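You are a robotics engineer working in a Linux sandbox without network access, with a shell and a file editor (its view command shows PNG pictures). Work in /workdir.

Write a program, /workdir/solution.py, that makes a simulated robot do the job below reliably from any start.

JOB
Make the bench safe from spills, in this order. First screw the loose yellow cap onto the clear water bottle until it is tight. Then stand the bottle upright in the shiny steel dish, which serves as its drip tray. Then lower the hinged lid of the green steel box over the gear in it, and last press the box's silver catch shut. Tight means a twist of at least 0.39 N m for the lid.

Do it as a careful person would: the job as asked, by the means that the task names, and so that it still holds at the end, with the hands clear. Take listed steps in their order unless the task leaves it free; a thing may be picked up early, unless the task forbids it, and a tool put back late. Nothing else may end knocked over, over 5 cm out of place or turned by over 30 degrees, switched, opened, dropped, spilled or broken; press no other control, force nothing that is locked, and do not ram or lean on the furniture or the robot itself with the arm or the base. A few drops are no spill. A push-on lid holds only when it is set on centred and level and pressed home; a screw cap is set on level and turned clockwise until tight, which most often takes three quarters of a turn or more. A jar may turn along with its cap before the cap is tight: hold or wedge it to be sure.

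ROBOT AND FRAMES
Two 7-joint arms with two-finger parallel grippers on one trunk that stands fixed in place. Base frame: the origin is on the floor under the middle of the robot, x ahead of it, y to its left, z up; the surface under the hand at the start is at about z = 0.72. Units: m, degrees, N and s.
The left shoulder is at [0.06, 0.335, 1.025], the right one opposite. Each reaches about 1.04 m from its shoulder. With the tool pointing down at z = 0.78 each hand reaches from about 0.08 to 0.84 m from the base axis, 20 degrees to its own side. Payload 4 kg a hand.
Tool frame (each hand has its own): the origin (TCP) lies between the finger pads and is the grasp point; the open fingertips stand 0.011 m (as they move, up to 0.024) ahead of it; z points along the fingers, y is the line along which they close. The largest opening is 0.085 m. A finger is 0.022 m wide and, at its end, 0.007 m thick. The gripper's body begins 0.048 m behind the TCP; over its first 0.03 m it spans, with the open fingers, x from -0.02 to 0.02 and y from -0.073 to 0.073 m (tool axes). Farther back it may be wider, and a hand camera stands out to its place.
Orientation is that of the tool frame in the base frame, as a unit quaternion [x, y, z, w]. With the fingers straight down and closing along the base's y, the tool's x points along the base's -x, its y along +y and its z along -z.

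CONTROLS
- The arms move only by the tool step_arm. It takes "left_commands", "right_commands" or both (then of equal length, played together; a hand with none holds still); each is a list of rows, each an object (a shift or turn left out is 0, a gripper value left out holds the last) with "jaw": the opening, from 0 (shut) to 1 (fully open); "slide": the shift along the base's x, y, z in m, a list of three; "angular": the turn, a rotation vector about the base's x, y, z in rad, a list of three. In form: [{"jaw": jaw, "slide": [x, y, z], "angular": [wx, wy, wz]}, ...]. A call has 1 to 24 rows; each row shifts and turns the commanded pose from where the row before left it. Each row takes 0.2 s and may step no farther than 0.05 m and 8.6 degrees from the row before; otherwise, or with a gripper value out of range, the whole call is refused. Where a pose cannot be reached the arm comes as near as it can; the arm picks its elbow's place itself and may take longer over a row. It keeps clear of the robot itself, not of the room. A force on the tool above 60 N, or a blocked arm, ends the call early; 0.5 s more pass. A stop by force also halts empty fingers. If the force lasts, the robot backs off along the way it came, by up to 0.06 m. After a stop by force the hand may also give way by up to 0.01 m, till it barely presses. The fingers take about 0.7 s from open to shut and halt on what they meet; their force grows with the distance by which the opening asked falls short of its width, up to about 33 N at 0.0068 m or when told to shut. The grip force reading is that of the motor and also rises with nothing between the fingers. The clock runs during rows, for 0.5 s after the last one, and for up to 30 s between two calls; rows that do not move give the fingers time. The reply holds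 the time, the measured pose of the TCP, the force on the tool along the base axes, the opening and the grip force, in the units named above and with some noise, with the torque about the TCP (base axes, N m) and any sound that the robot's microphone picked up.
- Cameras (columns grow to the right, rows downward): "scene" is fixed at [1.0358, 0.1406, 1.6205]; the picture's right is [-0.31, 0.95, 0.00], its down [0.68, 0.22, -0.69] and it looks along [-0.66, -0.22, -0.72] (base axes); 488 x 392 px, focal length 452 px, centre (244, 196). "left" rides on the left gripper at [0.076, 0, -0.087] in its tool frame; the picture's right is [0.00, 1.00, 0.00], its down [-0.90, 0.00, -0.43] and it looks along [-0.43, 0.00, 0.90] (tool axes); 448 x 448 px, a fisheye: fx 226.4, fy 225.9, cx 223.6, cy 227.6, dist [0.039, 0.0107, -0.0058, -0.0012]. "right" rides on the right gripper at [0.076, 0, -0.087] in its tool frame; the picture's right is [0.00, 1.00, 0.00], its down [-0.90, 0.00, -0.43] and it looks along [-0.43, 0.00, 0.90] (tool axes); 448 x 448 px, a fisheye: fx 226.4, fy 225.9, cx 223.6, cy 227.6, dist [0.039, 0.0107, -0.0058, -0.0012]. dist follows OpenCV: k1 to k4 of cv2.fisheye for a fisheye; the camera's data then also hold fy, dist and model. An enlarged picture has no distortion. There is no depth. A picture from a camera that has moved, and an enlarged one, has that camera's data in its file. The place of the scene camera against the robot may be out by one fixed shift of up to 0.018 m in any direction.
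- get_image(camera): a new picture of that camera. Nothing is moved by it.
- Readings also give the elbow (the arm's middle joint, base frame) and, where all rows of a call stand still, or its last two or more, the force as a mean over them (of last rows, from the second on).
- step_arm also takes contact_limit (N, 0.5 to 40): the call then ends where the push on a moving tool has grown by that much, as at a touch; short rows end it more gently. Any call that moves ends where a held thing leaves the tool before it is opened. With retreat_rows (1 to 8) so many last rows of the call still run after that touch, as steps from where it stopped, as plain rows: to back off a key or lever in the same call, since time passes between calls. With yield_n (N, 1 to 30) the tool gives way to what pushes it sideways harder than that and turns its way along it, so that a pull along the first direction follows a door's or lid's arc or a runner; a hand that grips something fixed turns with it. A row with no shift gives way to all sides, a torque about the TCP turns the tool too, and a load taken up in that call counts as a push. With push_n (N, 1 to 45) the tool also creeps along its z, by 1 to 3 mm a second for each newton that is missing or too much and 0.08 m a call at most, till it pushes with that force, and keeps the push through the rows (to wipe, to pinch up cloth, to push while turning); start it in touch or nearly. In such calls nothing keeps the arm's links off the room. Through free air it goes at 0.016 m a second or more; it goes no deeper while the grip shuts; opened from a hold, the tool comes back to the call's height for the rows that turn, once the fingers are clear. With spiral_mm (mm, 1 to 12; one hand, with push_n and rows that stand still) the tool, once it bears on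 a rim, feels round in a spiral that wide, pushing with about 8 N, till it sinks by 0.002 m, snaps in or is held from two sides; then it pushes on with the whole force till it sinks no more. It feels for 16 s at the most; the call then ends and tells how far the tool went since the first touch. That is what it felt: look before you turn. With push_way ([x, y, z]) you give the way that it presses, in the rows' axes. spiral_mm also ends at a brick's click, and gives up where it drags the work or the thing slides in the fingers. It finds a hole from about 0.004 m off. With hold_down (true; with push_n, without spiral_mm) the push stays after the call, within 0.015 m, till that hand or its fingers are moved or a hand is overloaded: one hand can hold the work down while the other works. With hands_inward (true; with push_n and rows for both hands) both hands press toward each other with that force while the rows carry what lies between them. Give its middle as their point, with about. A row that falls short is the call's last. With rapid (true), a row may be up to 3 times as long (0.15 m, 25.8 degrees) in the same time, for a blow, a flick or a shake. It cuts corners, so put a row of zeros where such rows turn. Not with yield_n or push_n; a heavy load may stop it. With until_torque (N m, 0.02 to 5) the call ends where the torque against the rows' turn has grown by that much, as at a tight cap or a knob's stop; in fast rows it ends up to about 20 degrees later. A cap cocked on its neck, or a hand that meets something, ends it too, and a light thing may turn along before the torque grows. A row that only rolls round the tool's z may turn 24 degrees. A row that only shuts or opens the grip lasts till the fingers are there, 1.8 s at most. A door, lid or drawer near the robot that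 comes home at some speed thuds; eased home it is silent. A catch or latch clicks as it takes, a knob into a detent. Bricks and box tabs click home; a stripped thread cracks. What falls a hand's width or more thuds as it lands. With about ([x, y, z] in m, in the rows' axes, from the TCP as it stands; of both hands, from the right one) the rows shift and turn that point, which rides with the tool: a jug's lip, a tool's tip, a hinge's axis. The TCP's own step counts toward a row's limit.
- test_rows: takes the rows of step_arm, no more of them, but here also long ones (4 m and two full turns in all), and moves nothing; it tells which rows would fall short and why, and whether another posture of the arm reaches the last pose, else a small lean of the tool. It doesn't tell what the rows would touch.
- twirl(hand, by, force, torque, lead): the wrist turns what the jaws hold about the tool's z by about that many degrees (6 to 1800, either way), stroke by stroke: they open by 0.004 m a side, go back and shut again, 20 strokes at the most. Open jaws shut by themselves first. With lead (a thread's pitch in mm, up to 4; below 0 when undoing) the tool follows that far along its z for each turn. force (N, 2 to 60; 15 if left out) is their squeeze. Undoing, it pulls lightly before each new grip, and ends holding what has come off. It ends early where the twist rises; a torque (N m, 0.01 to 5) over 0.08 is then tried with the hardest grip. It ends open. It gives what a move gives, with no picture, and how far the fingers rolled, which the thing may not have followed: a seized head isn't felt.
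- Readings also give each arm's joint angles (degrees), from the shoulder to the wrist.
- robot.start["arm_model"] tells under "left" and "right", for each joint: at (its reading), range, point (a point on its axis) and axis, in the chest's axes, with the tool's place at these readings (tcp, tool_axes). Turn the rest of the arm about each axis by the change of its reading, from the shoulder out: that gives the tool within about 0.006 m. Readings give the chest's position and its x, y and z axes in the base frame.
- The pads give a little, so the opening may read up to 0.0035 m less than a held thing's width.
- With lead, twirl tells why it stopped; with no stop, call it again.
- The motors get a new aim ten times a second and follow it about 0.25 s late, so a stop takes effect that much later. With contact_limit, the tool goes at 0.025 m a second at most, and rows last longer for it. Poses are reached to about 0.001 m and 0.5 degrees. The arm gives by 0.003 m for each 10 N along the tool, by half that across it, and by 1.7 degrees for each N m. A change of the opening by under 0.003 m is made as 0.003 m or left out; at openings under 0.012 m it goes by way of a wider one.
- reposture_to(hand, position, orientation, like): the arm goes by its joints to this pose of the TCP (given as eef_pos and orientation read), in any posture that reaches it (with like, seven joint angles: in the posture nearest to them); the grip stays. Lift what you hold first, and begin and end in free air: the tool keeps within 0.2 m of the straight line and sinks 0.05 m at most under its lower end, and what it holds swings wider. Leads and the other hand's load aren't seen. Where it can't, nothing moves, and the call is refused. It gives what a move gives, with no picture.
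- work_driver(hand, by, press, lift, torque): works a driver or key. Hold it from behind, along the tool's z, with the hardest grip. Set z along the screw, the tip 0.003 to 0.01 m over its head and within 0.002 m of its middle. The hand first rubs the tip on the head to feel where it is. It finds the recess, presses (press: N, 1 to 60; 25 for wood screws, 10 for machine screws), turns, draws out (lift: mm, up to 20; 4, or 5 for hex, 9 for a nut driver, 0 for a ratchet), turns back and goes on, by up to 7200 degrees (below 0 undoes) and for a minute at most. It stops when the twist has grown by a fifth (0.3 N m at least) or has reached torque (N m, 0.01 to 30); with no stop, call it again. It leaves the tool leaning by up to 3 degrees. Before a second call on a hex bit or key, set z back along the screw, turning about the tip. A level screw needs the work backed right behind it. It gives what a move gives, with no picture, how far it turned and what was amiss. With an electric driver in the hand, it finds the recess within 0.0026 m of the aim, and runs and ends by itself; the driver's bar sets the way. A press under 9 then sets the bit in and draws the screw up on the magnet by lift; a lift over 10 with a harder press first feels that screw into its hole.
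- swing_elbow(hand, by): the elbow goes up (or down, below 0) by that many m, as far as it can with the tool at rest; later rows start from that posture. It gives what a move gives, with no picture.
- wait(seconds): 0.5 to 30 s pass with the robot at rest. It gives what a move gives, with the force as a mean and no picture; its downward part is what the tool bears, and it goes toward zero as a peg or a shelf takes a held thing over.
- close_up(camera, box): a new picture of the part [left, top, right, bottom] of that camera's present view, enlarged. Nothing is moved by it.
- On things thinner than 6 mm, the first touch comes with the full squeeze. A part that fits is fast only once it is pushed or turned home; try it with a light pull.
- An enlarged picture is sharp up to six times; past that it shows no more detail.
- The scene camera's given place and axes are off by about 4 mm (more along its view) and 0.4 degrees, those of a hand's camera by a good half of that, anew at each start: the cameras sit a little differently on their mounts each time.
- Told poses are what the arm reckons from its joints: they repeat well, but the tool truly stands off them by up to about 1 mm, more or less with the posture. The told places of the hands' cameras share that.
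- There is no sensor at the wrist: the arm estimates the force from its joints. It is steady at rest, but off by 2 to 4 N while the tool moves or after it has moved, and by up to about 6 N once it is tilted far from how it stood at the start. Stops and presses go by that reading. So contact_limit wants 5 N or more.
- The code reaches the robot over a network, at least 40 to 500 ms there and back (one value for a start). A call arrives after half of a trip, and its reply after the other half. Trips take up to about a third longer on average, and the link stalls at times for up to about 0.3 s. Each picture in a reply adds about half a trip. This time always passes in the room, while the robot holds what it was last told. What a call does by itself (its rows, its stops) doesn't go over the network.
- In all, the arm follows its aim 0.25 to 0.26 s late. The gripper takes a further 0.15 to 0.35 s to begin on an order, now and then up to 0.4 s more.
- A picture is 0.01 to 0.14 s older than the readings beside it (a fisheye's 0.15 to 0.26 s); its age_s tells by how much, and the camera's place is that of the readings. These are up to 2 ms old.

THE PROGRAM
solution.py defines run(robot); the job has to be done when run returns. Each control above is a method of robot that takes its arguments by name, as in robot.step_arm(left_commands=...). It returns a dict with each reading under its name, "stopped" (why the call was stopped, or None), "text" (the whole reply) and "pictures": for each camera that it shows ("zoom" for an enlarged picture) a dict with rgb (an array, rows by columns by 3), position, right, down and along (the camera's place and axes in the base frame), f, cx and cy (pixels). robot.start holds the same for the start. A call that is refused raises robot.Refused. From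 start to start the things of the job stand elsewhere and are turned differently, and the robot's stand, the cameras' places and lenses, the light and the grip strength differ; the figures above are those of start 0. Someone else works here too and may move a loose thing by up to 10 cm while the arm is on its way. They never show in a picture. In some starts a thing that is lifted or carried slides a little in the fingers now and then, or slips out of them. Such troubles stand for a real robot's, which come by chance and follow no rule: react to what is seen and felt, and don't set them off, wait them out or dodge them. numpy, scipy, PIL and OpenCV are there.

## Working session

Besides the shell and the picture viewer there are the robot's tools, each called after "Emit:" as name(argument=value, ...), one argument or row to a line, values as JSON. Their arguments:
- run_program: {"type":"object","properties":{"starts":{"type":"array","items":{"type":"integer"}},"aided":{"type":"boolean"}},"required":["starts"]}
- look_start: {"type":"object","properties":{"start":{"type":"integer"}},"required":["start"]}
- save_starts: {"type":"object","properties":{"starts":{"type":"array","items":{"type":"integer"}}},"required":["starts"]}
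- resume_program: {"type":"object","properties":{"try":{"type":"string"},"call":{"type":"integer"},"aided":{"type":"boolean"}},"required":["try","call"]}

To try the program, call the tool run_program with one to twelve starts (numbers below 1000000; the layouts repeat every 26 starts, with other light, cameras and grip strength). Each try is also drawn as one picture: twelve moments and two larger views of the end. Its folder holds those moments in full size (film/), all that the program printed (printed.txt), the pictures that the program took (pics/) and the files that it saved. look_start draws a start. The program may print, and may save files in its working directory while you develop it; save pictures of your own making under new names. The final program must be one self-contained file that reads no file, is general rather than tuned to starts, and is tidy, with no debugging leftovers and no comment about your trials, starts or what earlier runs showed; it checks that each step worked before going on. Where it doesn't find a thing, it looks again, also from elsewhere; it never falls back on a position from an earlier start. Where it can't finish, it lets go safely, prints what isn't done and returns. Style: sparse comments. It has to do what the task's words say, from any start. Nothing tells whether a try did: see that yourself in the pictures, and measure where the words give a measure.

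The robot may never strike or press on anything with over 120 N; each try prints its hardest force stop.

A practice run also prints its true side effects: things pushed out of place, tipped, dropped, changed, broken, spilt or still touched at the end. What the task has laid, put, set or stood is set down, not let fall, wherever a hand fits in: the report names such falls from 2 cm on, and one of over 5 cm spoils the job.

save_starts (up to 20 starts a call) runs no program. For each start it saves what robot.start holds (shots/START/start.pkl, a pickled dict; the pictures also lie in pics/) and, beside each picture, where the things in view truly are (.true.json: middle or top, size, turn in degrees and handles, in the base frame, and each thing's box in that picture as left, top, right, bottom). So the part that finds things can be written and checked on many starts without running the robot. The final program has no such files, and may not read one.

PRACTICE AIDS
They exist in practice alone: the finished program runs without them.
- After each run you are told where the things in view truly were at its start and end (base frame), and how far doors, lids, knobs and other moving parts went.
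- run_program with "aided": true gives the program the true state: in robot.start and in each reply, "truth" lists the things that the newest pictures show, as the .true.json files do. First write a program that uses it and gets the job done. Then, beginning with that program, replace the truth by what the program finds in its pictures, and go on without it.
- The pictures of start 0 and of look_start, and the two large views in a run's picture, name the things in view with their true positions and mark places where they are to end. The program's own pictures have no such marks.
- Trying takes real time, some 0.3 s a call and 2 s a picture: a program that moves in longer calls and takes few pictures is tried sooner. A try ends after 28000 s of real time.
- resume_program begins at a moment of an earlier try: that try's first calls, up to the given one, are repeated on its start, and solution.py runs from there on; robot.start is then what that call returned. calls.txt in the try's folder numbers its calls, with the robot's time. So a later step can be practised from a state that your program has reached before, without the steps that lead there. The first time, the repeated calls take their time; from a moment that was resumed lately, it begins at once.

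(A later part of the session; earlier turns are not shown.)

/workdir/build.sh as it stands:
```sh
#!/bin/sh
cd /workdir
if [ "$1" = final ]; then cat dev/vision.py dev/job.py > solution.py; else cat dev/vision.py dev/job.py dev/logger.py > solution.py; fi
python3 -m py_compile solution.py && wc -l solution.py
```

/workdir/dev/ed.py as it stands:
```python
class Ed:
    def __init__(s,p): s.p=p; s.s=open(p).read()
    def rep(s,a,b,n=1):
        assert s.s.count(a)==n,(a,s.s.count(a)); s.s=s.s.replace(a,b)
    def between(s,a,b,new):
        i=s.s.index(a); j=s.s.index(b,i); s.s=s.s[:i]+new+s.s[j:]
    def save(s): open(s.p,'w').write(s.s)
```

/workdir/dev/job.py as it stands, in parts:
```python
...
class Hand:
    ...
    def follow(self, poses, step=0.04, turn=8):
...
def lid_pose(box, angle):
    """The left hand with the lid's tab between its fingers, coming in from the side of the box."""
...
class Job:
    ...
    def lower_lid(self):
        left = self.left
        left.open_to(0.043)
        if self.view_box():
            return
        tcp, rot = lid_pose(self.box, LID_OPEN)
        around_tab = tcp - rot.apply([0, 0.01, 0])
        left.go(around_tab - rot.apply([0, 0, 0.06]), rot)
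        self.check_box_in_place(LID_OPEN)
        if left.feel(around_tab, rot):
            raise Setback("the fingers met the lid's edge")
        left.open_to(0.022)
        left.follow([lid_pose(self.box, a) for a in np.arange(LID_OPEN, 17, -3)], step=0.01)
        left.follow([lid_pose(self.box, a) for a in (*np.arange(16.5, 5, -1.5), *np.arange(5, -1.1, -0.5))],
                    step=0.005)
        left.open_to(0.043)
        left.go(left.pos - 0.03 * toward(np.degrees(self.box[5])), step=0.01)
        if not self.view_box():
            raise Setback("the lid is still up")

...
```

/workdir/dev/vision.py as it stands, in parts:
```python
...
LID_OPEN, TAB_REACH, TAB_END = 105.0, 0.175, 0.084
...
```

View /workdir/runs/025_start26/lidseq.png

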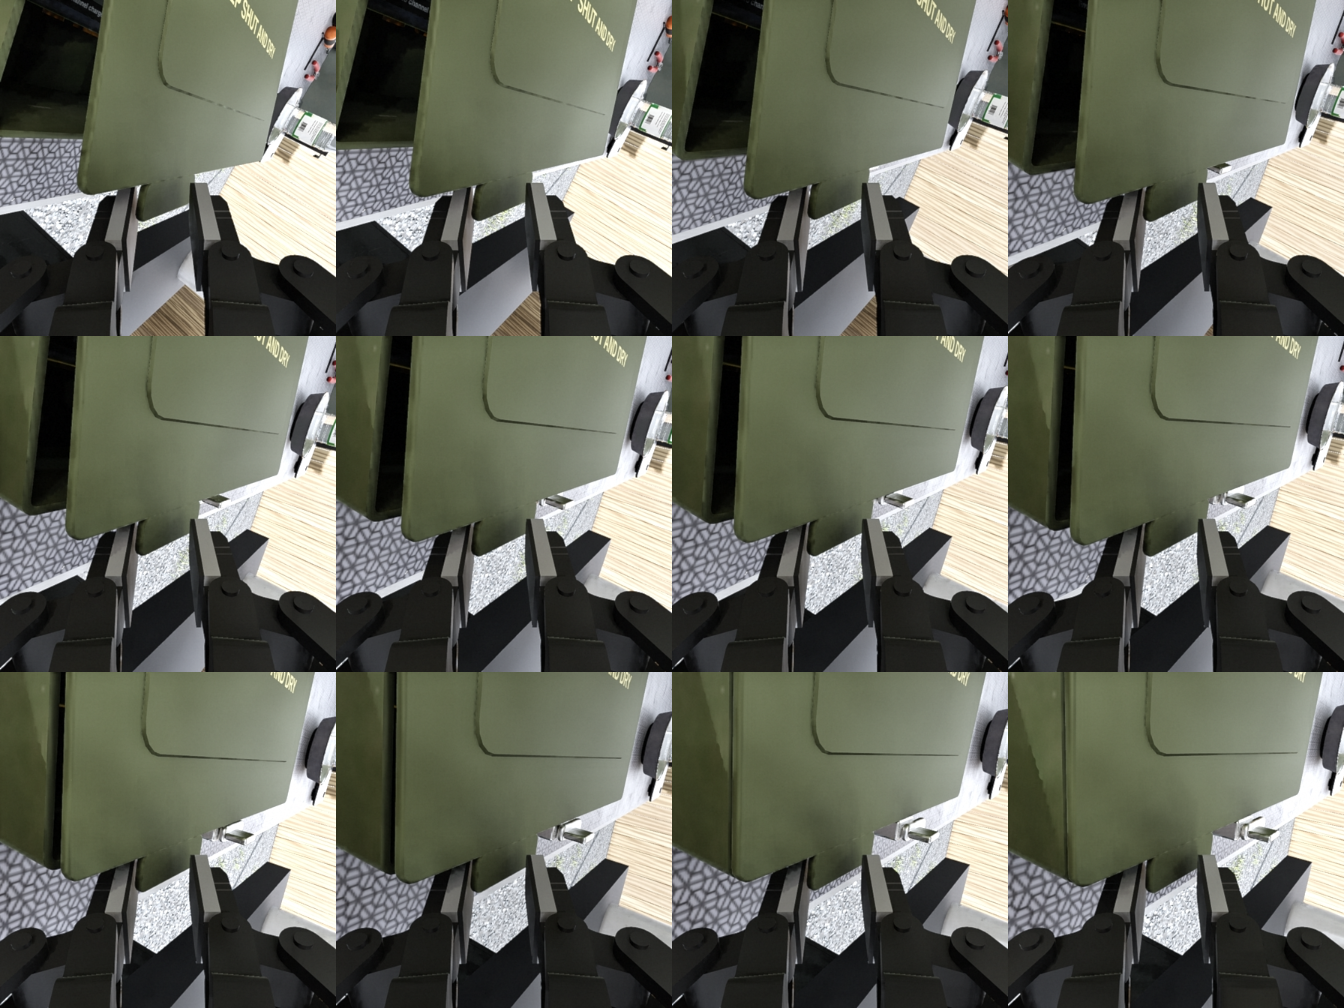

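```bash
cd /workdir/dev && python3 - <<'E'
from ed import Ed
e=Ed('job.py')
e.rep('''        left.follow([lid_pose(self.box, a) for a in np.arange(LID_OPEN, 17, -3)], step=0.01)
        left.follow([lid_pose(self.box, a) for a in (*np.arange(16.5, 5, -1.5), *np.arange(5, -1.1, -0.5))],
                    step=0.005)
''','''        for angles in (np.arange(LID_OPEN, 17, -3), np.arange(16.5, 3.5, -1), np.linspace(3.5, -1.1, 24)):
            left.follow([lid_pose(self.box, a) for a in angles], step=0.01)
''')
e.save()
E
cd .. && ./build.sh
```

```text
1206 solution.py
```

Emit:
run_program(
  starts=[100,101,102,103,104,105,106,107,108,109,110,111],
)

```text
start 100: the program ran to its end; ended at 253 s after 170 calls; force stops 0; side effects: none; picture: runs/026_start100/film.png
truly, at the start (base frame, m): water bottle middle [0.808, -0.067, 0.826], turned 70.0 degrees; steel parts dish middle [0.504, -0.289, 0.741], turned 156.0 degrees; battery box lid middle [0.645, 0.251, 0.87], turned to 105.0 degrees (shut 0.0, open 105.0); battery box catch middle [0.453, 0.246, 0.799], turned to 90.0 degrees (shut 0.0, open 90.0); kitchen scale middle [0.48, -0.6, 0.729], turned -90.0 degrees; kitchen scale tare button middle [0.394, -0.655, 0.739], slid to -0.0 (shut 0.0, open 0.002); pliers middle [0.667, -0.632, 0.728], turned -85.0 degrees; hex key middle [0.7, -0.48, 0.722], turned 0.0 degrees; dual charger current roller middle [0.552, 0.262, 0.754], turned to -0.0 degrees (shut 0.0, open 360.0); green steel battery box middle [0.534, 0.25, 0.757], turned -90.0 degrees
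truly, at the end (base frame, m): water bottle middle [0.506, -0.288, 0.84], turned 107.0 degrees; steel parts dish middle [0.504, -0.289, 0.741], turned 156.0 degrees; battery box lid middle [0.538, 0.251, 0.792], turned to -0.0 degrees (shut 0.0, open 105.0); battery box catch middle [0.457, 0.25, 0.799], turned to -0.0 degrees (shut 0.0, open 90.0); lid middle [0.506, -0.288, 0.944], turned 14.0 degrees; green steel battery box middle [0.534, 0.25, 0.757], turned -90.0 degrees; kitchen scale middle [0.48, -0.6, 0.729], turned -90.0 degrees; blue flight battery middle [0.701, 0.229, 0.733], turned 3.0 degrees; hex key middle [0.7, -0.48, 0.722], turned 0.0 degrees; sponge middle [0.685, 0.35, 0.736]; green flight battery middle [0.701, 0.163, 0.733], turned -2.0 degrees; mug middle [0.685, 0.46, 0.767], turned 30.0 degrees; orange flight battery middle [0.701, 0.098, 0.733], turned 1.0 degrees; pliers middle [0.667, -0.632, 0.728], turned -85.0 degrees; cross screwdriver middle [0.755, -0.58, 0.735], turned -92.0 degrees
truly, parts that move: battery box lid turns from 0 (shut) to 105 (open) degrees: 105 at the start, -0 to 105 on the way, -0 at the end; battery box catch turns from 0 (shut) to 90 (open) degrees: 90 at the start, -0 to 90 on the way, -0 at the end; kitchen scale tare button slides from 0 (shut) to 2 (open) mm: -0 at the start, -0 to -0 on the way, -0 at the end; dual charger current roller turns from 0 (shut) to 360 (open) degrees: -0 at the start, -0 to -0 on the way, -0 at the end; battery checker socket slides from 0 (shut) to 0 (open) mm: -0 at the start, -0 to -0 on the way, -0 at the end; dual charger power inlet slides from 0 (shut) to 0 (open) mm: -0 at the start, -0 to -0 on the way, -0 at the end; dual charger store key slides from 0 (shut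) to 2 (open) mm: -0 at the start, -0 to -0 on the way, -0 at the end; dual charger start key slides from 0 (shut) to 2 (open) mm: -0 at the start, -0 to -0 on the way, -0 at the end
Done: the bottle is capped and in its dish, the box is shut and latched.

start 101: the program ran to its end; ended at 322 s after 167 calls; force stops 0; side effects: none; picture: runs/026_start101/film.png
truly, at the start (base frame, m): water bottle middle [0.831, -0.192, 0.826], turned 166.0 degrees; steel parts dish middle [0.564, -0.25, 0.741], turned 60.0 degrees; battery box lid middle [0.646, 0.251, 0.87], turned to 105.0 degrees (shut 0.0, open 105.0); battery box catch middle [0.453, 0.246, 0.799], turned to 90.0 degrees (shut 0.0, open 90.0); kitchen scale tare button middle [0.394, -0.655, 0.739], slid to -0.0 (shut 0.0, open 0.002); dual charger current roller middle [0.552, 0.262, 0.754], turned to -0.0 degrees (shut 0.0, open 360.0); green steel battery box middle [0.534, 0.25, 0.757], turned -90.0 degrees; kitchen scale middle [0.48, -0.6, 0.729], turned -90.0 degrees
truly, at the end (base frame, m): water bottle middle [0.566, -0.249, 0.84], turned -157.0 degrees; steel parts dish middle [0.564, -0.25, 0.741], turned 60.0 degrees; battery box lid middle [0.539, 0.252, 0.792], turned to -0.0 degrees (shut 0.0, open 105.0); battery box catch middle [0.458, 0.251, 0.799], turned to -0.0 degrees (shut 0.0, open 90.0); lid middle [0.566, -0.249, 0.944], turned 12.0 degrees; green steel battery box middle [0.535, 0.25, 0.757], turned -90.0 degrees; hex key middle [0.7, -0.48, 0.722], turned 0.0 degrees; blue flight battery middle [0.701, 0.228, 0.733], turned 3.0 degrees; sponge middle [0.685, 0.35, 0.736]; green flight battery middle [0.701, 0.162, 0.733], turned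 -2.0 degrees; kitchen scale middle [0.48, -0.6, 0.729], turned -90.0 degrees; mug middle [0.685, 0.46, 0.767], turned 30.0 degrees; orange flight battery middle [0.701, 0.098, 0.733], turned 1.0 degrees; pliers middle [0.667, -0.632, 0.728], turned -85.0 degrees; cross screwdriver middle [0.755, -0.58, 0.735], turned -92.0 degrees; grey wash bowl middle [0.863, -0.385, 0.747], turned -90.0 degrees
truly, parts that move: battery box lid turns from 0 (shut) to 105 (open) degrees: 105 at the start, -0 to 105 on the way, -0 at the end; battery box catch turns from 0 (shut) to 90 (open) degrees: 90 at the start, -0 to 90 on the way, -0 at the end; kitchen scale tare button slides from 0 (shut) to 2 (open) mm: -0 at the start, -0 to -0 on the way, -0 at the end; dual charger current roller turns from 0 (shut) to 360 (open) degrees: -0 at the start, -0 to -0 on the way, -0 at the end; battery checker socket slides from 0 (shut) to 0 (open) mm: -0 at the start, -0 to -0 on the way, -0 at the end; open drone battery socket slides from 0 (shut) to 0 (open) mm: -0 at the start, -0 to -0 on the way, -0 at the end; dual charger store key slides from 0 (shut) to 2 (open) mm: -0 at the start, -0 to -0 on the way, -0 at the end; dual charger start key slides from 0 (shut) to 2 (open) mm: -0 at the start, -0 to -0 on the way, -0 at the end
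Done: the bottle is capped and in its dish, the box is shut and latched.

start 102: the program ran to its end; ended at 526 s after 385 calls; force stops 0; side effects: none; picture: runs/026_start102/film.png
truly, at the start (base frame, m): water bottle middle [0.532, -0.317, 0.826], turned -179.0 degrees; steel parts dish middle [0.698, -0.132, 0.741], turned 67.0 degrees; battery box lid middle [0.646, 0.251, 0.87], turned to 105.0 degrees (shut 0.0, open 105.0); battery box catch middle [0.453, 0.246, 0.799], turned to 90.0 degrees (shut 0.0, open 90.0); lid middle [0.52, 0.0, 0.726], turned -90.0 degrees
truly, at the end (base frame, m): water bottle middle [0.695, -0.134, 0.84], turned 163.0 degrees; steel parts dish middle [0.698, -0.132, 0.741], turned 67.0 degrees; battery box lid middle [0.539, 0.253, 0.792], turned to -0.0 degrees (shut 0.0, open 105.0); battery box catch middle [0.458, 0.252, 0.799], turned to -0.0 degrees (shut 0.0, open 90.0); lid middle [0.695, -0.134, 0.944], turned -42.0 degrees; green steel battery box middle [0.535, 0.251, 0.757], turned -91.0 degrees; blue flight battery middle [0.701, 0.228, 0.733], turned 3.0 degrees; sponge middle [0.685, 0.35, 0.736]; green flight battery middle [0.701, 0.162, 0.733], turned -2.0 degrees; purple flight battery middle [0.701, 0.032, 0.733], turned -4.0 degrees; grey wash bowl middle [0.863, -0.385, 0.747], turned -90.0 degrees; mug middle [0.685, 0.46, 0.767], turned 30.0 degrees; orange flight battery middle [0.701, 0.098, 0.733], turned 1.0 degrees; red spare stub antenna middle [0.923, -0.155, 0.729], turned 169.0 degrees; hex key middle [0.7, -0.48, 0.722], turned 0.0 degrees; purple battery lead middle [0.781, 0.033, 0.728]
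truly, parts that move: battery box lid turns from 0 (shut) to 105 (open) degrees: 105 at the start, -0 to 105 on the way, -0 at the end; battery box catch turns from 0 (shut) to 90 (open) degrees: 90 at the start, -0 to 90 on the way, -0 at the end; dual charger current roller turns from 0 (shut) to 360 (open) degrees: -0 at the start, -0 to -0 on the way, -0 at the end; kitchen scale tare button slides from 0 (shut) to 2 (open) mm: -0 at the start, -0 to -0 on the way, -0 at the end; dual charger store key slides from 0 (shut) to 2 (open) mm: -0 at the start, -0 to -0 on the way, -0 at the end; dual charger start key slides from 0 (shut) to 2 (open) mm: -0 at the start, -0 to -0 on the way, -0 at the end; dual charger right socket slides from 0 (shut) to 0 (open) mm: -0 at the start, -0 to -0 on the way, -0 at the end; dual charger left socket slides from 0 (shut) to 0 (open) mm: -0 at the start, -0 to -0 on the way, -0 at the end
Trying to screw the cap on: the left hand was stopped in row 10 (left hand): the held thing left the tool; the commanded pose is now the measured one
Trying to screw the cap on: the left hand was stopped in row 8 (left hand): the held thing left the tool; the commanded pose is now the measured one
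Trying to screw the cap on: the left hand was stopped in row 11 (left hand): the held thing left the tool; the commanded pose is now the measured one
Done: the bottle is capped and in its dish, the box is shut and latched.

start 103: the program ran to its end; ended at 859 s after 507 calls; force stops 0; side effects: none; picture: runs/026_start103/film.png
truly, at the start (base frame, m): water bottle middle [0.778, -0.158, 0.826], turned -57.0 degrees; steel parts dish middle [0.488, -0.434, 0.741], turned -156.0 degrees; battery box lid middle [0.595, 0.201, 0.87], turned to 105.0 degrees (shut 0.0, open 105.0); battery box catch middle [0.403, 0.196, 0.799], turned to 90.0 degrees (shut 0.0, open 90.0); lid middle [0.47, -0.05, 0.726], turned -90.0 degrees; green steel battery box middle [0.484, 0.2, 0.757], turned -90.0 degrees; black dual charger middle [0.488, 0.25, 0.739], turned -90.0 degrees; power bank middle [0.492, 0.14, 0.731], turned -90.0 degrees
truly, at the end (base frame, m): water bottle middle [0.487, -0.437, 0.84], turned -32.0 degrees; steel parts dish middle [0.488, -0.434, 0.741], turned -156.0 degrees; battery box lid middle [0.488, 0.202, 0.792], turned to -0.0 degrees (shut 0.0, open 105.0); battery box catch middle [0.407, 0.201, 0.799], turned to -0.0 degrees (shut 0.0, open 90.0); lid middle [0.487, -0.437, 0.944], turned -163.0 degrees; green steel battery box middle [0.484, 0.201, 0.757], turned -90.0 degrees; kitchen scale middle [0.43, -0.65, 0.729], turned -90.0 degrees; hex key middle [0.65, -0.53, 0.722], turned 0.0 degrees; blue flight battery middle [0.651, 0.179, 0.733], turned 3.0 degrees; sponge middle [0.635, 0.3, 0.736]; green flight battery middle [0.651, 0.113, 0.733], turned -2.0 degrees; cross screwdriver middle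 [0.705, -0.63, 0.735], turned -92.0 degrees; mug middle [0.635, 0.41, 0.767], turned 30.0 degrees; orange flight battery middle [0.651, 0.048, 0.733], turned 1.0 degrees; nut driver middle [0.75, -0.635, 0.735], turned -87.0 degrees
truly, parts that move: battery box lid turns from 0 (shut) to 105 (open) degrees: 105 at the start, -0 to 105 on the way, -0 at the end; battery box catch turns from 0 (shut) to 90 (open) degrees: 90 at the start, -0 to 90 on the way, -0 at the end; dual charger current roller turns from 0 (shut) to 360 (open) degrees: -0 at the start, -0 to -0 on the way, -0 at the end; dual charger start key slides from 0 (shut) to 2 (open) mm: -0 at the start, -0 to -0 on the way, -0 at the end; dual charger store key slides from 0 (shut) to 2 (open) mm: -0 at the start, -0 to -0 on the way, -0 at the end; battery checker socket slides from 0 (shut) to 0 (open) mm: -0 at the start, -0 to -0 on the way, -0 at the end; dual charger right socket slides from 0 (shut) to 0 (open) mm: -0 at the start, -0 to -0 on the way, -0 at the end; dual charger left socket slides from 0 (shut) to 0 (open) mm: -0 at the start, -0 to -0 on the way, -0 at the end
Trying to screw the cap on: the left hand was stopped in row 5 (left hand): the held thing left the tool; the commanded pose is now the measured one
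Trying to screw the cap on: the left hand was stopped in row 13 (left hand): the held thing left the tool; the commanded pose is now the measured one
Trying to screw the cap on: the left hand was stopped in row 4 (left hand): the held thing left the tool; the commanded pose is now the measured one
Done: the bottle is capped and in its dish, the box is shut and latched.

start 104: the program ran to its end; ended at 249 s after 165 calls; force stops 0; side effects: none; picture: runs/026_start104/film.png
truly, at the start (base frame, m): water bottle middle [0.72, -0.247, 0.826], turned 32.0 degrees; steel parts dish middle [0.468, -0.406, 0.741], turned -169.0 degrees; battery box lid middle [0.596, 0.201, 0.87], turned to 105.0 degrees (shut 0.0, open 105.0); battery box catch middle [0.403, 0.196, 0.799], turned to 90.0 degrees (shut 0.0, open 90.0); green steel battery box middle [0.484, 0.2, 0.757], turned -90.0 degrees; black dual charger middle [0.488, 0.25, 0.739], turned -90.0 degrees; power bank middle [0.492, 0.14, 0.731], turned -90.0 degrees; blue flight battery middle [0.651, 0.178, 0.733], turned 3.0 degrees; green flight battery middle [0.651, 0.112, 0.733], turned -2.0 degrees; lid middle [0.47, -0.05, 0.726], turned -90.0 degrees; sponge middle [0.635, 0.3, 0.736]; orange flight battery middle [0.651, 0.048, 0.733], turned 1.0 degrees
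truly, at the end (base frame, m): water bottle middle [0.47, -0.408, 0.84], turned 66.0 degrees; steel parts dish middle [0.468, -0.406, 0.741], turned -169.0 degrees; battery box lid middle [0.489, 0.202, 0.792], turned to -0.0 degrees (shut 0.0, open 105.0); battery box catch middle [0.408, 0.201, 0.799], turned to -0.0 degrees (shut 0.0, open 90.0); lid middle [0.47, -0.408, 0.944], turned -9.0 degrees; green steel battery box middle [0.485, 0.2, 0.757], turned -90.0 degrees; kitchen scale middle [0.43, -0.65, 0.729], turned -90.0 degrees; kitchen scale tare button middle [0.344, -0.705, 0.739], slid to -0.0 (shut 0.0, open 0.002); hex key middle [0.65, -0.53, 0.722], turned 0.0 degrees; blue flight battery middle [0.651, 0.178, 0.733], turned 3.0 degrees; sponge middle [0.635, 0.3, 0.736]; green flight battery middle [0.651, 0.112, 0.733], turned -2.0 degrees; mug middle [0.635, 0.41, 0.767], turned 30.0 degrees; cross screwdriver middle [0.705, -0.63, 0.735], turned -92.0 degrees; orange flight battery middle [0.651, 0.048, 0.733], turned 1.0 degrees
truly, parts that move: battery box lid turns from 0 (shut) to 105 (open) degrees: 105 at the start, -0 to 105 on the way, -0 at the end; battery box catch turns from 0 (shut) to 90 (open) degrees: 90 at the start, -0 to 90 on the way, -0 at the end; dual charger current roller turns from 0 (shut) to 360 (open) degrees: -0 at the start, -0 to -0 on the way, -0 at the end; dual charger start key slides from 0 (shut) to 2 (open) mm: -0 at the start, -0 to -0 on the way, -0 at the end; dual charger store key slides from 0 (shut) to 2 (open) mm: -0 at the start, -0 to -0 on the way, -0 at the end; dual charger right socket slides from 0 (shut) to 0 (open) mm: -0 at the start, -0 to -0 on the way, -0 at the end; kitchen scale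 tare button slides from 0 (shut) to 2 (open) mm: -0 at the start, -0 to -0 on the way, -0 at the end; power station switch turns from -18 (shut) to 18 (open) degrees: -18 at the start, -18 to -18 on the way, -18 at the end
Done: the bottle is capped and in its dish, the box is shut and latched.

start 105: the program ran to its end; ended at 336 s after 212 calls; force stops 0; side effects: none; picture: runs/026_start105/film.png
truly, at the start (base frame, m): water bottle middle [0.669, -0.168, 0.826], turned 180.0 degrees; steel parts dish middle [0.59, -0.397, 0.741], turned 8.0 degrees; battery box lid middle [0.596, 0.201, 0.87], turned to 105.0 degrees (shut 0.0, open 105.0); battery box catch middle [0.403, 0.196, 0.799], turned to 90.0 degrees (shut 0.0, open 90.0); kitchen scale tare button middle [0.344, -0.705, 0.739], slid to -0.0 (shut 0.0, open 0.002)
truly, at the end (base frame, m): water bottle middle [0.593, -0.393, 0.84], turned 166.0 degrees; steel parts dish middle [0.59, -0.397, 0.741], turned 8.0 degrees; battery box lid middle [0.488, 0.201, 0.792], turned to -0.0 degrees (shut 0.0, open 105.0); battery box catch middle [0.407, 0.2, 0.799], turned to -0.0 degrees (shut 0.0, open 90.0); lid middle [0.593, -0.393, 0.944], turned -29.0 degrees; green steel battery box middle [0.484, 0.2, 0.757], turned -90.0 degrees; hex key middle [0.65, -0.53, 0.722], turned 0.0 degrees; kitchen scale middle [0.43, -0.65, 0.729], turned -90.0 degrees; cross screwdriver middle [0.705, -0.63, 0.735], turned -92.0 degrees; blue flight battery middle [0.651, 0.178, 0.733], turned 3.0 degrees; sponge middle [0.635, 0.3, 0.736]; green flight battery middle [0.651, 0.112, 0.733], turned -2.0 degrees; nut driver middle [0.75, -0.635, 0.735], turned -87.0 degrees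; grey wash bowl middle [0.813, -0.435, 0.747], turned -90.0 degrees; mug middle [0.635, 0.41, 0.767], turned 30.0 degrees; orange flight battery middle [0.651, 0.048, 0.733], turned 1.0 degrees
truly, parts that move: battery box lid turns from 0 (shut) to 105 (open) degrees: 105 at the start, -0 to 105 on the way, -0 at the end; battery box catch turns from 0 (shut) to 90 (open) degrees: 90 at the start, -0 to 90 on the way, -0 at the end; kitchen scale tare button slides from 0 (shut) to 2 (open) mm: -0 at the start, -0 to -0 on the way, -0 at the end; dual charger current roller turns from 0 (shut) to 360 (open) degrees: -0 at the start, -0 to -0 on the way, -0 at the end; dual charger start key slides from 0 (shut) to 2 (open) mm: -0 at the start, -0 to -0 on the way, -0 at the end; dual charger store key slides from 0 (shut) to 2 (open) mm: -0 at the start, -0 to -0 on the way, -0 at the end; dual charger power inlet slides from 0 (shut) to 0 (open) mm: -0 at the start, -0 to -0 on the way, -0 at the end; battery checker socket slides from 0 (shut) to 0 (open) mm: -0 at the start, -0 to -0 on the way, -0 at the end
Trying to stand the bottle in the dish: the right hand was stopped in row 6 (right hand): the held thing left the tool; the commanded pose is now the measured one
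Done: the bottle is capped and in its dish, the box is shut and latched.

start 106: the program ran to its end; ended at 254 s after 162 calls; force stops 0; side effects: none; picture: runs/026_start106/film.png
truly, at the start (base frame, m): water bottle middle [0.726, -0.188, 0.826], turned 59.0 degrees; steel parts dish middle [0.499, -0.224, 0.741], turned -4.0 degrees; battery box lid middle [0.596, 0.301, 0.87], turned to 105.0 degrees (shut 0.0, open 105.0); battery box catch middle [0.403, 0.296, 0.799], turned to 90.0 degrees (shut 0.0, open 90.0); dual charger current roller middle [0.502, 0.312, 0.754], turned to -0.0 degrees (shut 0.0, open 360.0); green steel battery box middle [0.484, 0.3, 0.757], turned -90.0 degrees; black dual charger middle [0.488, 0.35, 0.739], turned -90.0 degrees; power bank middle [0.492, 0.24, 0.731], turned -90.0 degrees; kitchen scale middle [0.43, -0.55, 0.729], turned -90.0 degrees; kitchen scale tare button middle [0.344, -0.605, 0.739], slid to -0.0 (shut 0.0, open 0.002); blue flight battery middle [0.651, 0.278, 0.733], turned 3.0 degrees; green flight battery middle [0.651, 0.212, 0.733], turned -2.0 degrees; pliers middle [0.617, -0.582, 0.728], turned -85.0 degrees; sponge middle [0.635, 0.4, 0.736]; orange flight battery middle [0.651, 0.148, 0.733], turned 1.0 degrees; mug middle [0.635, 0.51, 0.767], turned 30.0 degrees
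truly, at the end (base frame, m): water bottle middle [0.499, -0.222, 0.84], turned 108.0 degrees; steel parts dish middle [0.499, -0.224, 0.741], turned -4.0 degrees; battery box lid middle [0.489, 0.301, 0.792], turned to -0.0 degrees (shut 0.0, open 105.0); battery box catch middle [0.407, 0.3, 0.799], turned to 0.7 degrees (shut 0.0, open 90.0); lid middle [0.499, -0.222, 0.944], turned -25.0 degrees; green steel battery box middle [0.484, 0.3, 0.757], turned -90.0 degrees; hex key middle [0.65, -0.43, 0.722], turned 0.0 degrees; blue flight battery middle [0.651, 0.278, 0.733], turned 3.0 degrees; kitchen scale middle [0.43, -0.55, 0.729], turned -90.0 degrees; sponge middle [0.635, 0.4, 0.736]; green flight battery middle [0.651, 0.212, 0.733], turned -2.0 degrees; mug middle [0.635, 0.51, 0.767], turned 30.0 degrees; pliers middle [0.617, -0.582, 0.728], turned -85.0 degrees; cross screwdriver middle [0.705, -0.53, 0.735], turned -92.0 degrees; orange flight battery middle [0.651, 0.148, 0.733], turned 1.0 degrees; grey wash bowl middle [0.813, -0.335, 0.747], turned -90.0 degrees
truly, parts that move: battery box lid turns from 0 (shut) to 105 (open) degrees: 105 at the start, -0 to 105 on the way, -0 at the end; battery box catch turns from 0 (shut) to 90 (open) degrees: 90 at the start, 0.7 to 90 on the way, 0.7 at the end; dual charger current roller turns from 0 (shut) to 360 (open) degrees: -0 at the start, -0 to -0 on the way, -0 at the end; kitchen scale tare button slides from 0 (shut) to 2 (open) mm: -0 at the start, -0 to -0 on the way, -0 at the end; dual charger start key slides from 0 (shut) to 2 (open) mm: -0 at the start, -0 to -0 on the way, -0 at the end; dual charger store key slides from 0 (shut) to 2 (open) mm: -0 at the start, -0 to -0 on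 the way, -0 at the end; open drone battery socket slides from 0 (shut) to 0 (open) mm: -0 at the start, -0 to -0 on the way, -0 at the end; battery checker socket slides from 0 (shut) to 0 (open) mm: -0 at the start, -0 to -0 on the way, -0 at the end
Done: the bottle is capped and in its dish, the box is shut and latched.

start 107: the program ran to its end; ended at 292 s after 158 calls; force stops 0; side effects: none; picture: runs/026_start107/film.png
truly, at the start (base frame, m): water bottle middle [0.456, -0.281, 0.826], turned 84.0 degrees; steel parts dish middle [0.601, -0.328, 0.741], turned -101.0 degrees; battery box lid middle [0.596, 0.251, 0.87], turned to 105.0 degrees (shut 0.0, open 105.0); battery box catch middle [0.403, 0.246, 0.799], turned to 90.0 degrees (shut 0.0, open 90.0); green steel battery box middle [0.484, 0.25, 0.757], turned -90.0 degrees; power bank middle [0.492, 0.19, 0.731], turned -90.0 degrees; black dual charger middle [0.488, 0.3, 0.739], turned -90.0 degrees; lid middle [0.47, 0.0, 0.726], turned -90.0 degrees; green flight battery middle [0.651, 0.162, 0.733], turned -2.0 degrees; blue flight battery middle [0.651, 0.228, 0.733], turned 3.0 degrees; orange flight battery middle [0.651, 0.098, 0.733], turned 1.0 degrees
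truly, at the end (base frame, m): water bottle middle [0.603, -0.327, 0.84], turned 50.0 degrees; steel parts dish middle [0.601, -0.328, 0.741], turned -101.0 degrees; battery box lid middle [0.488, 0.252, 0.792], turned to -0.0 degrees (shut 0.0, open 105.0); battery box catch middle [0.407, 0.251, 0.799], turned to -0.0 degrees (shut 0.0, open 90.0); lid middle [0.603, -0.327, 0.944], turned -60.0 degrees; green steel battery box middle [0.484, 0.25, 0.757], turned -90.0 degrees; hex key middle [0.65, -0.48, 0.722], turned 0.0 degrees; cross screwdriver middle [0.705, -0.58, 0.735], turned -92.0 degrees; pliers middle [0.617, -0.632, 0.728], turned -85.0 degrees; kitchen scale middle [0.43, -0.6, 0.729], turned -90.0 degrees; blue flight battery middle [0.651, 0.228, 0.733], turned 3.0 degrees; grey wash bowl middle [0.813, -0.385, 0.747], turned -90.0 degrees; sponge middle [0.635, 0.35, 0.736]; green flight battery middle [0.651, 0.162, 0.733], turned -2.0 degrees; nut driver middle [0.75, -0.585, 0.735], turned -87.0 degrees; mug middle [0.635, 0.46, 0.767], turned 30.0 degrees
truly, parts that move: battery box lid turns from 0 (shut) to 105 (open) degrees: 105 at the start, -0 to 105 on the way, -0 at the end; battery box catch turns from 0 (shut) to 90 (open) degrees: 90 at the start, -0 to 90 on the way, -0 at the end; dual charger current roller turns from 0 (shut) to 360 (open) degrees: -0 at the start, -0 to -0 on the way, -0 at the end; dual charger start key slides from 0 (shut) to 2 (open) mm: -0 at the start, -0 to -0 on the way, -0 at the end; dual charger store key slides from 0 (shut) to 2 (open) mm: -0 at the start, -0 to -0 on the way, -0 at the end; dual charger right socket slides from 0 (shut) to 0 (open) mm: -0 at the start, -0 to -0 on the way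, -0 at the end; dual charger left socket slides from 0 (shut) to 0 (open) mm: -0 at the start, -0 to -0 on the way, -0 at the end; kitchen scale tare button slides from 0 (shut) to 2 (open) mm: -0 at the start, -0 to -0 on the way, -0 at the end
Done: the bottle is capped and in its dish, the box is shut and latched.

start 108: the program ran to its end; ended at 281 s after 180 calls; force stops 0; side effects: none; picture: runs/026_start108/film.png
truly, at the start (base frame, m): water bottle middle [0.408, -0.063, 0.826], turned 135.0 degrees; steel parts dish middle [0.485, -0.232, 0.741], turned 141.0 degrees; battery box lid middle [0.546, 0.301, 0.87], turned to 105.0 degrees (shut 0.0, open 105.0); battery box catch middle [0.353, 0.296, 0.799], turned to 90.0 degrees (shut 0.0, open 90.0); lid middle [0.42, 0.05, 0.726], turned -90.0 degrees; dual charger current roller middle [0.452, 0.312, 0.754], turned to -0.0 degrees (shut 0.0, open 360.0); mug middle [0.585, 0.51, 0.767], turned 30.0 degrees; black dual charger middle [0.438, 0.35, 0.739], turned -90.0 degrees; green steel battery box middle [0.434, 0.3, 0.757], turned -90.0 degrees; sponge middle [0.585, 0.4, 0.736]; power bank middle [0.442, 0.24, 0.731], turned -90.0 degrees; purple flight battery middle [0.601, 0.082, 0.733], turned -4.0 degrees; blue flight battery middle [0.601, 0.278, 0.733], turned 3.0 degrees; orange flight battery middle [0.601, 0.148, 0.733], turned 1.0 degrees; green flight battery middle [0.601, 0.212, 0.733], turned -2.0 degrees; blue battery lead middle [0.673, 0.288, 0.728]
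truly, at the end (base frame, m): water bottle middle [0.484, -0.226, 0.84], turned 113.0 degrees; steel parts dish middle [0.485, -0.232, 0.741], turned 141.0 degrees; battery box lid middle [0.439, 0.303, 0.792], turned to -0.0 degrees (shut 0.0, open 105.0); battery box catch middle [0.357, 0.302, 0.799], turned to -0.0 degrees (shut 0.0, open 90.0); lid middle [0.484, -0.226, 0.944], turned -5.0 degrees; green steel battery box middle [0.434, 0.302, 0.757], turned -91.0 degrees; hex key middle [0.6, -0.43, 0.722], turned 0.0 degrees; blue flight battery middle [0.601, 0.278, 0.733], turned 3.0 degrees; sponge middle [0.585, 0.4, 0.736]; green flight battery middle [0.601, 0.212, 0.733], turned -2.0 degrees; grey wash bowl middle [0.763, -0.335, 0.747], turned -90.0 degrees; kitchen scale middle [0.38, -0.55, 0.729], turned -90.0 degrees; mug middle [0.585, 0.51, 0.767], turned 30.0 degrees; orange flight battery middle [0.601, 0.148, 0.733], turned 1.0 degrees
truly, parts that move: battery box lid turns from 0 (shut) to 105 (open) degrees: 105 at the start, -0 to 105 on the way, -0 at the end; battery box catch turns from 0 (shut) to 90 (open) degrees: 90 at the start, -0 to 90 on the way, -0 at the end; dual charger current roller turns from 0 (shut) to 360 (open) degrees: -0 at the start, -0 to -0 on the way, -0 at the end; dual charger start key slides from 0 (shut) to 2 (open) mm: -0 at the start, -0 to -0 on the way, -0 at the end; dual charger store key slides from 0 (shut) to 2 (open) mm: -0 at the start, -0 to -0 on the way, -0 at the end; dual charger right socket slides from 0 (shut) to 0 (open) mm: -0 at the start, -0 to -0 on the way, -0 at the end; kitchen scale tare button slides from 0 (shut) to 2 (open) mm: -0 at the start, -0 to -0 on the way, -0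 at the end; power station switch turns from -18 (shut) to 18 (open) degrees: -18 at the start, -18 to -18 on the way, -18 at the end
Trying to screw the cap on: it found no way there; nothing moved
Done: the bottle is capped and in its dish, the box is shut and latched.

start 109: the program ran to its end; ended at 250 s after 159 calls; force stops 0; side effects: none; picture: runs/026_start109/film.png
truly, at the start (base frame, m): water bottle middle [0.465, -0.222, 0.826], turned 19.0 degrees; steel parts dish middle [0.46, -0.386, 0.741], turned -141.0 degrees; battery box lid middle [0.546, 0.201, 0.87], turned to 105.0 degrees (shut 0.0, open 105.0); battery box catch middle [0.353, 0.196, 0.799], turned to 90.0 degrees (shut 0.0, open 90.0); green steel battery box middle [0.434, 0.2, 0.757], turned -90.0 degrees; power bank middle [0.442, 0.14, 0.731], turned -90.0 degrees; black dual charger middle [0.438, 0.25, 0.739], turned -90.0 degrees; blue flight battery middle [0.601, 0.178, 0.733], turned 3.0 degrees; green flight battery middle [0.601, 0.112, 0.733], turned -2.0 degrees
truly, at the end (base frame, m): water bottle middle [0.46, -0.381, 0.84], turned 3.0 degrees; steel parts dish middle [0.46, -0.386, 0.741], turned -141.0 degrees; battery box lid middle [0.439, 0.201, 0.792], turned to -0.0 degrees (shut 0.0, open 105.0); battery box catch middle [0.357, 0.201, 0.799], turned to -0.0 degrees (shut 0.0, open 90.0); lid middle [0.46, -0.381, 0.944], turned -15.0 degrees; green steel battery box middle [0.434, 0.2, 0.757], turned -90.0 degrees; kitchen scale middle [0.38, -0.65, 0.729], turned -90.0 degrees; hex key middle [0.6, -0.53, 0.722], turned 0.0 degrees; blue flight battery middle [0.601, 0.178, 0.733], turned 3.0 degrees; sponge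 middle [0.585, 0.3, 0.736]; green flight battery middle [0.601, 0.112, 0.733], turned -2.0 degrees; mug middle [0.585, 0.41, 0.767], turned 30.0 degrees; orange flight battery middle [0.601, 0.048, 0.733], turned 1.0 degrees; grey wash bowl middle [0.763, -0.435, 0.747], turned -90.0 degrees
truly, parts that move: battery box lid turns from 0 (shut) to 105 (open) degrees: 105 at the start, -0 to 105 on the way, -0 at the end; battery box catch turns from 0 (shut) to 90 (open) degrees: 90 at the start, -0 to 90 on the way, -0 at the end; dual charger current roller turns from 0 (shut) to 360 (open) degrees: -0 at the start, -0 to -0 on the way, -0 at the end; dual charger start key slides from 0 (shut) to 2 (open) mm: -0 at the start, -0 to -0 on the way, -0 at the end; dual charger store key slides from 0 (shut) to 2 (open) mm: -0 at the start, -0 to -0 on the way, -0 at the end; dual charger right socket slides from 0 (shut) to 0 (open) mm: -0 at the start, -0 to -0 on the way, -0 at the end; dual charger left socket slides from 0 (shut) to 0 (open) mm: -0 at the start, -0 to -0 on the way, -0 at the end; dual charger power inlet slides from 0 (shut) to 0 (open) mm: -0 at the start, -0 to -0 on the way, -0 at the end
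Done: the bottle is capped and in its dish, the box is shut and latched.

start 110: the program ran to its end; ended at 278 s after 166 calls; force stops 0; side effects: none; picture: runs/026_start110/film.png
truly, at the start (base frame, m): water bottle middle [0.751, -0.117, 0.826], turned 138.0 degrees; steel parts dish middle [0.57, -0.314, 0.741], turned -58.0 degrees; battery box lid middle [0.646, 0.251, 0.87], turned to 105.0 degrees (shut 0.0, open 105.0); battery box catch middle [0.453, 0.246, 0.799], turned to 90.0 degrees (shut 0.0, open 90.0); kitchen scale tare button middle [0.394, -0.655, 0.739], slid to -0.0 (shut 0.0, open 0.002); kitchen scale middle [0.48, -0.6, 0.729], turned -90.0 degrees; pliers middle [0.667, -0.632, 0.728], turned -85.0 degrees; hex key middle [0.7, -0.48, 0.722], turned 0.0 degrees; dual charger current roller middle [0.552, 0.262, 0.754], turned to -0.0 degrees (shut 0.0, open 360.0)
truly, at the end (base frame, m): water bottle middle [0.573, -0.32, 0.84], turned 157.0 degrees; steel parts dish middle [0.57, -0.314, 0.741], turned -58.0 degrees; battery box lid middle [0.538, 0.251, 0.792], turned to -0.0 degrees (shut 0.0, open 105.0); battery box catch middle [0.457, 0.25, 0.799], turned to 0.3 degrees (shut 0.0, open 90.0); lid middle [0.573, -0.32, 0.944], turned -2.0 degrees; green steel battery box middle [0.534, 0.25, 0.757], turned -90.0 degrees; hex key middle [0.7, -0.48, 0.722], turned 0.0 degrees; kitchen scale middle [0.48, -0.6, 0.729], turned -90.0 degrees; blue flight battery middle [0.701, 0.228, 0.733], turned 3.0 degrees; pliers middle [0.667, -0.632, 0.728], turned -85.0 degrees; sponge middle [0.685, 0.35, 0.736]; green flight battery middle [0.701, 0.162, 0.733], turned -2.0 degrees; cross screwdriver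 middle [0.755, -0.58, 0.735], turned -92.0 degrees; mug middle [0.685, 0.46, 0.767], turned 30.0 degrees; kitchen scale tare button middle [0.394, -0.655, 0.739], slid to -0.0 (shut 0.0, open 0.002); orange flight battery middle [0.701, 0.098, 0.733], turned 1.0 degrees
truly, parts that move: battery box lid turns from 0 (shut) to 105 (open) degrees: 105 at the start, -0 to 105 on the way, -0 at the end; battery box catch turns from 0 (shut) to 90 (open) degrees: 90 at the start, 0.3 to 90 on the way, 0.3 at the end; kitchen scale tare button slides from 0 (shut) to 2 (open) mm: -0 at the start, -0 to -0 on the way, -0 at the end; dual charger current roller turns from 0 (shut) to 360 (open) degrees: -0 at the start, -0 to -0 on the way, -0 at the end; battery checker socket slides from 0 (shut) to 0 (open) mm: -0 at the start, -0 to -0 on the way, -0 at the end; dual charger power inlet slides from 0 (shut) to 0 (open) mm: -0 at the start, -0 to -0 on the way, -0 at the end; dual charger store key slides from 0 (shut) to 2 (open) mm: -0 at the start, -0 to -0 on the way, -0 at the end; dual charger start key slides from 0 (shut) to 2 (open) mm: -0 at the start, -0 to -0 on the way, -0 at the end
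Done: the bottle is capped and in its dish, the box is shut and latched.

start 111: the program ran to its end; ended at 623 s after 607 calls; force stops 0; side effects: water bottle tipped; water bottle was dropped, not set down; picture: runs/026_start111/film.png
truly, at the start (base frame, m): water bottle middle [0.557, -0.086, 0.826], turned -86.0 degrees; steel parts dish middle [0.429, -0.244, 0.741], turned -42.0 degrees; battery box lid middle [0.596, 0.251, 0.87], turned to 105.0 degrees (shut 0.0, open 105.0); battery box catch middle [0.403, 0.246, 0.799], turned to 90.0 degrees (shut 0.0, open 90.0); green steel battery box middle [0.484, 0.25, 0.757], turned -90.0 degrees; black dual charger middle [0.488, 0.3, 0.739], turned -90.0 degrees; lid middle [0.47, 0.0, 0.726], turned -90.0 degrees; power bank middle [0.492, 0.19, 0.731], turned -90.0 degrees
truly, at the end (base frame, m): water bottle middle [0.536, -0.299, 0.751], turned -28.0 degrees; steel parts dish middle [0.403, -0.263, 0.741], turned -18.0 degrees; battery box lid middle [0.596, 0.251, 0.87], turned to 105.0 degrees (shut 0.0, open 105.0); battery box catch middle [0.403, 0.246, 0.799], turned to 90.0 degrees (shut 0.0, open 90.0); lid middle [0.584, -0.207, 0.75], turned 153.0 degrees; grey wash bowl middle [0.813, -0.385, 0.747], turned -90.0 degrees; hex key middle [0.65, -0.48, 0.722], turned 0.0 degrees; green steel battery box middle [0.484, 0.25, 0.757], turned -90.0 degrees; power bank middle [0.492, 0.19, 0.731], turned -90.0 degrees; cross screwdriver middle [0.705, -0.58, 0.735], turned -92.0 degrees; black dual charger middle [0.488, 0.3, 0.739], turned -90.0 degrees
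truly, parts that move: battery box lid turns from 0 (shut) to 105 (open) degrees: 105 at the start, 105 to 105 on the way, 105 at the end; battery box catch turns from 0 (shut) to 90 (open) degrees: 90 at the start, 90 to 90 on the way, 90 at the end; dual charger current roller turns from 0 (shut) to 360 (open) degrees: -0 at the start, -0 to -0 on the way, -0 at the end; dual charger start key slides from 0 (shut) to 2 (open) mm: -0 at the start, -0 to -0 on the way, -0 at the end; dual charger store key slides from 0 (shut) to 2 (open) mm: -0 at the start, -0 to -0 on the way, -0 at the end; kitchen scale tare button slides from 0 (shut) to 2 (open) mm: -0 at the start, -0 to -0 on the way, -0 at the end
Trying to stand the bottle in the dish: the bottle does not stand upright in the dish
Trying to stand the bottle in the dish: cannot find the bottle
Trying to stand the bottle in the dish: cannot find the bottle
Trying to stand the bottle in the dish: cannot find the bottle
Trying to stand the bottle in the dish: cannot find the bottle
Trying to stand the bottle in the dish: cannot find the bottle
Trying to stand the bottle in the dish: cannot find the bottle
Trying to stand the bottle in the dish: cannot find the bottle
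Trying to stand the bottle in the dish: cannot find the bottle
Trying to stand the bottle in the dish: cannot find the bottle
Trying to stand the bottle in the dish: cannot find the bottle
Trying to stand the bottle in the dish: cannot find the bottle
Not done: stand the bottle in the dish; lower the box's lid; press the catch shut
```

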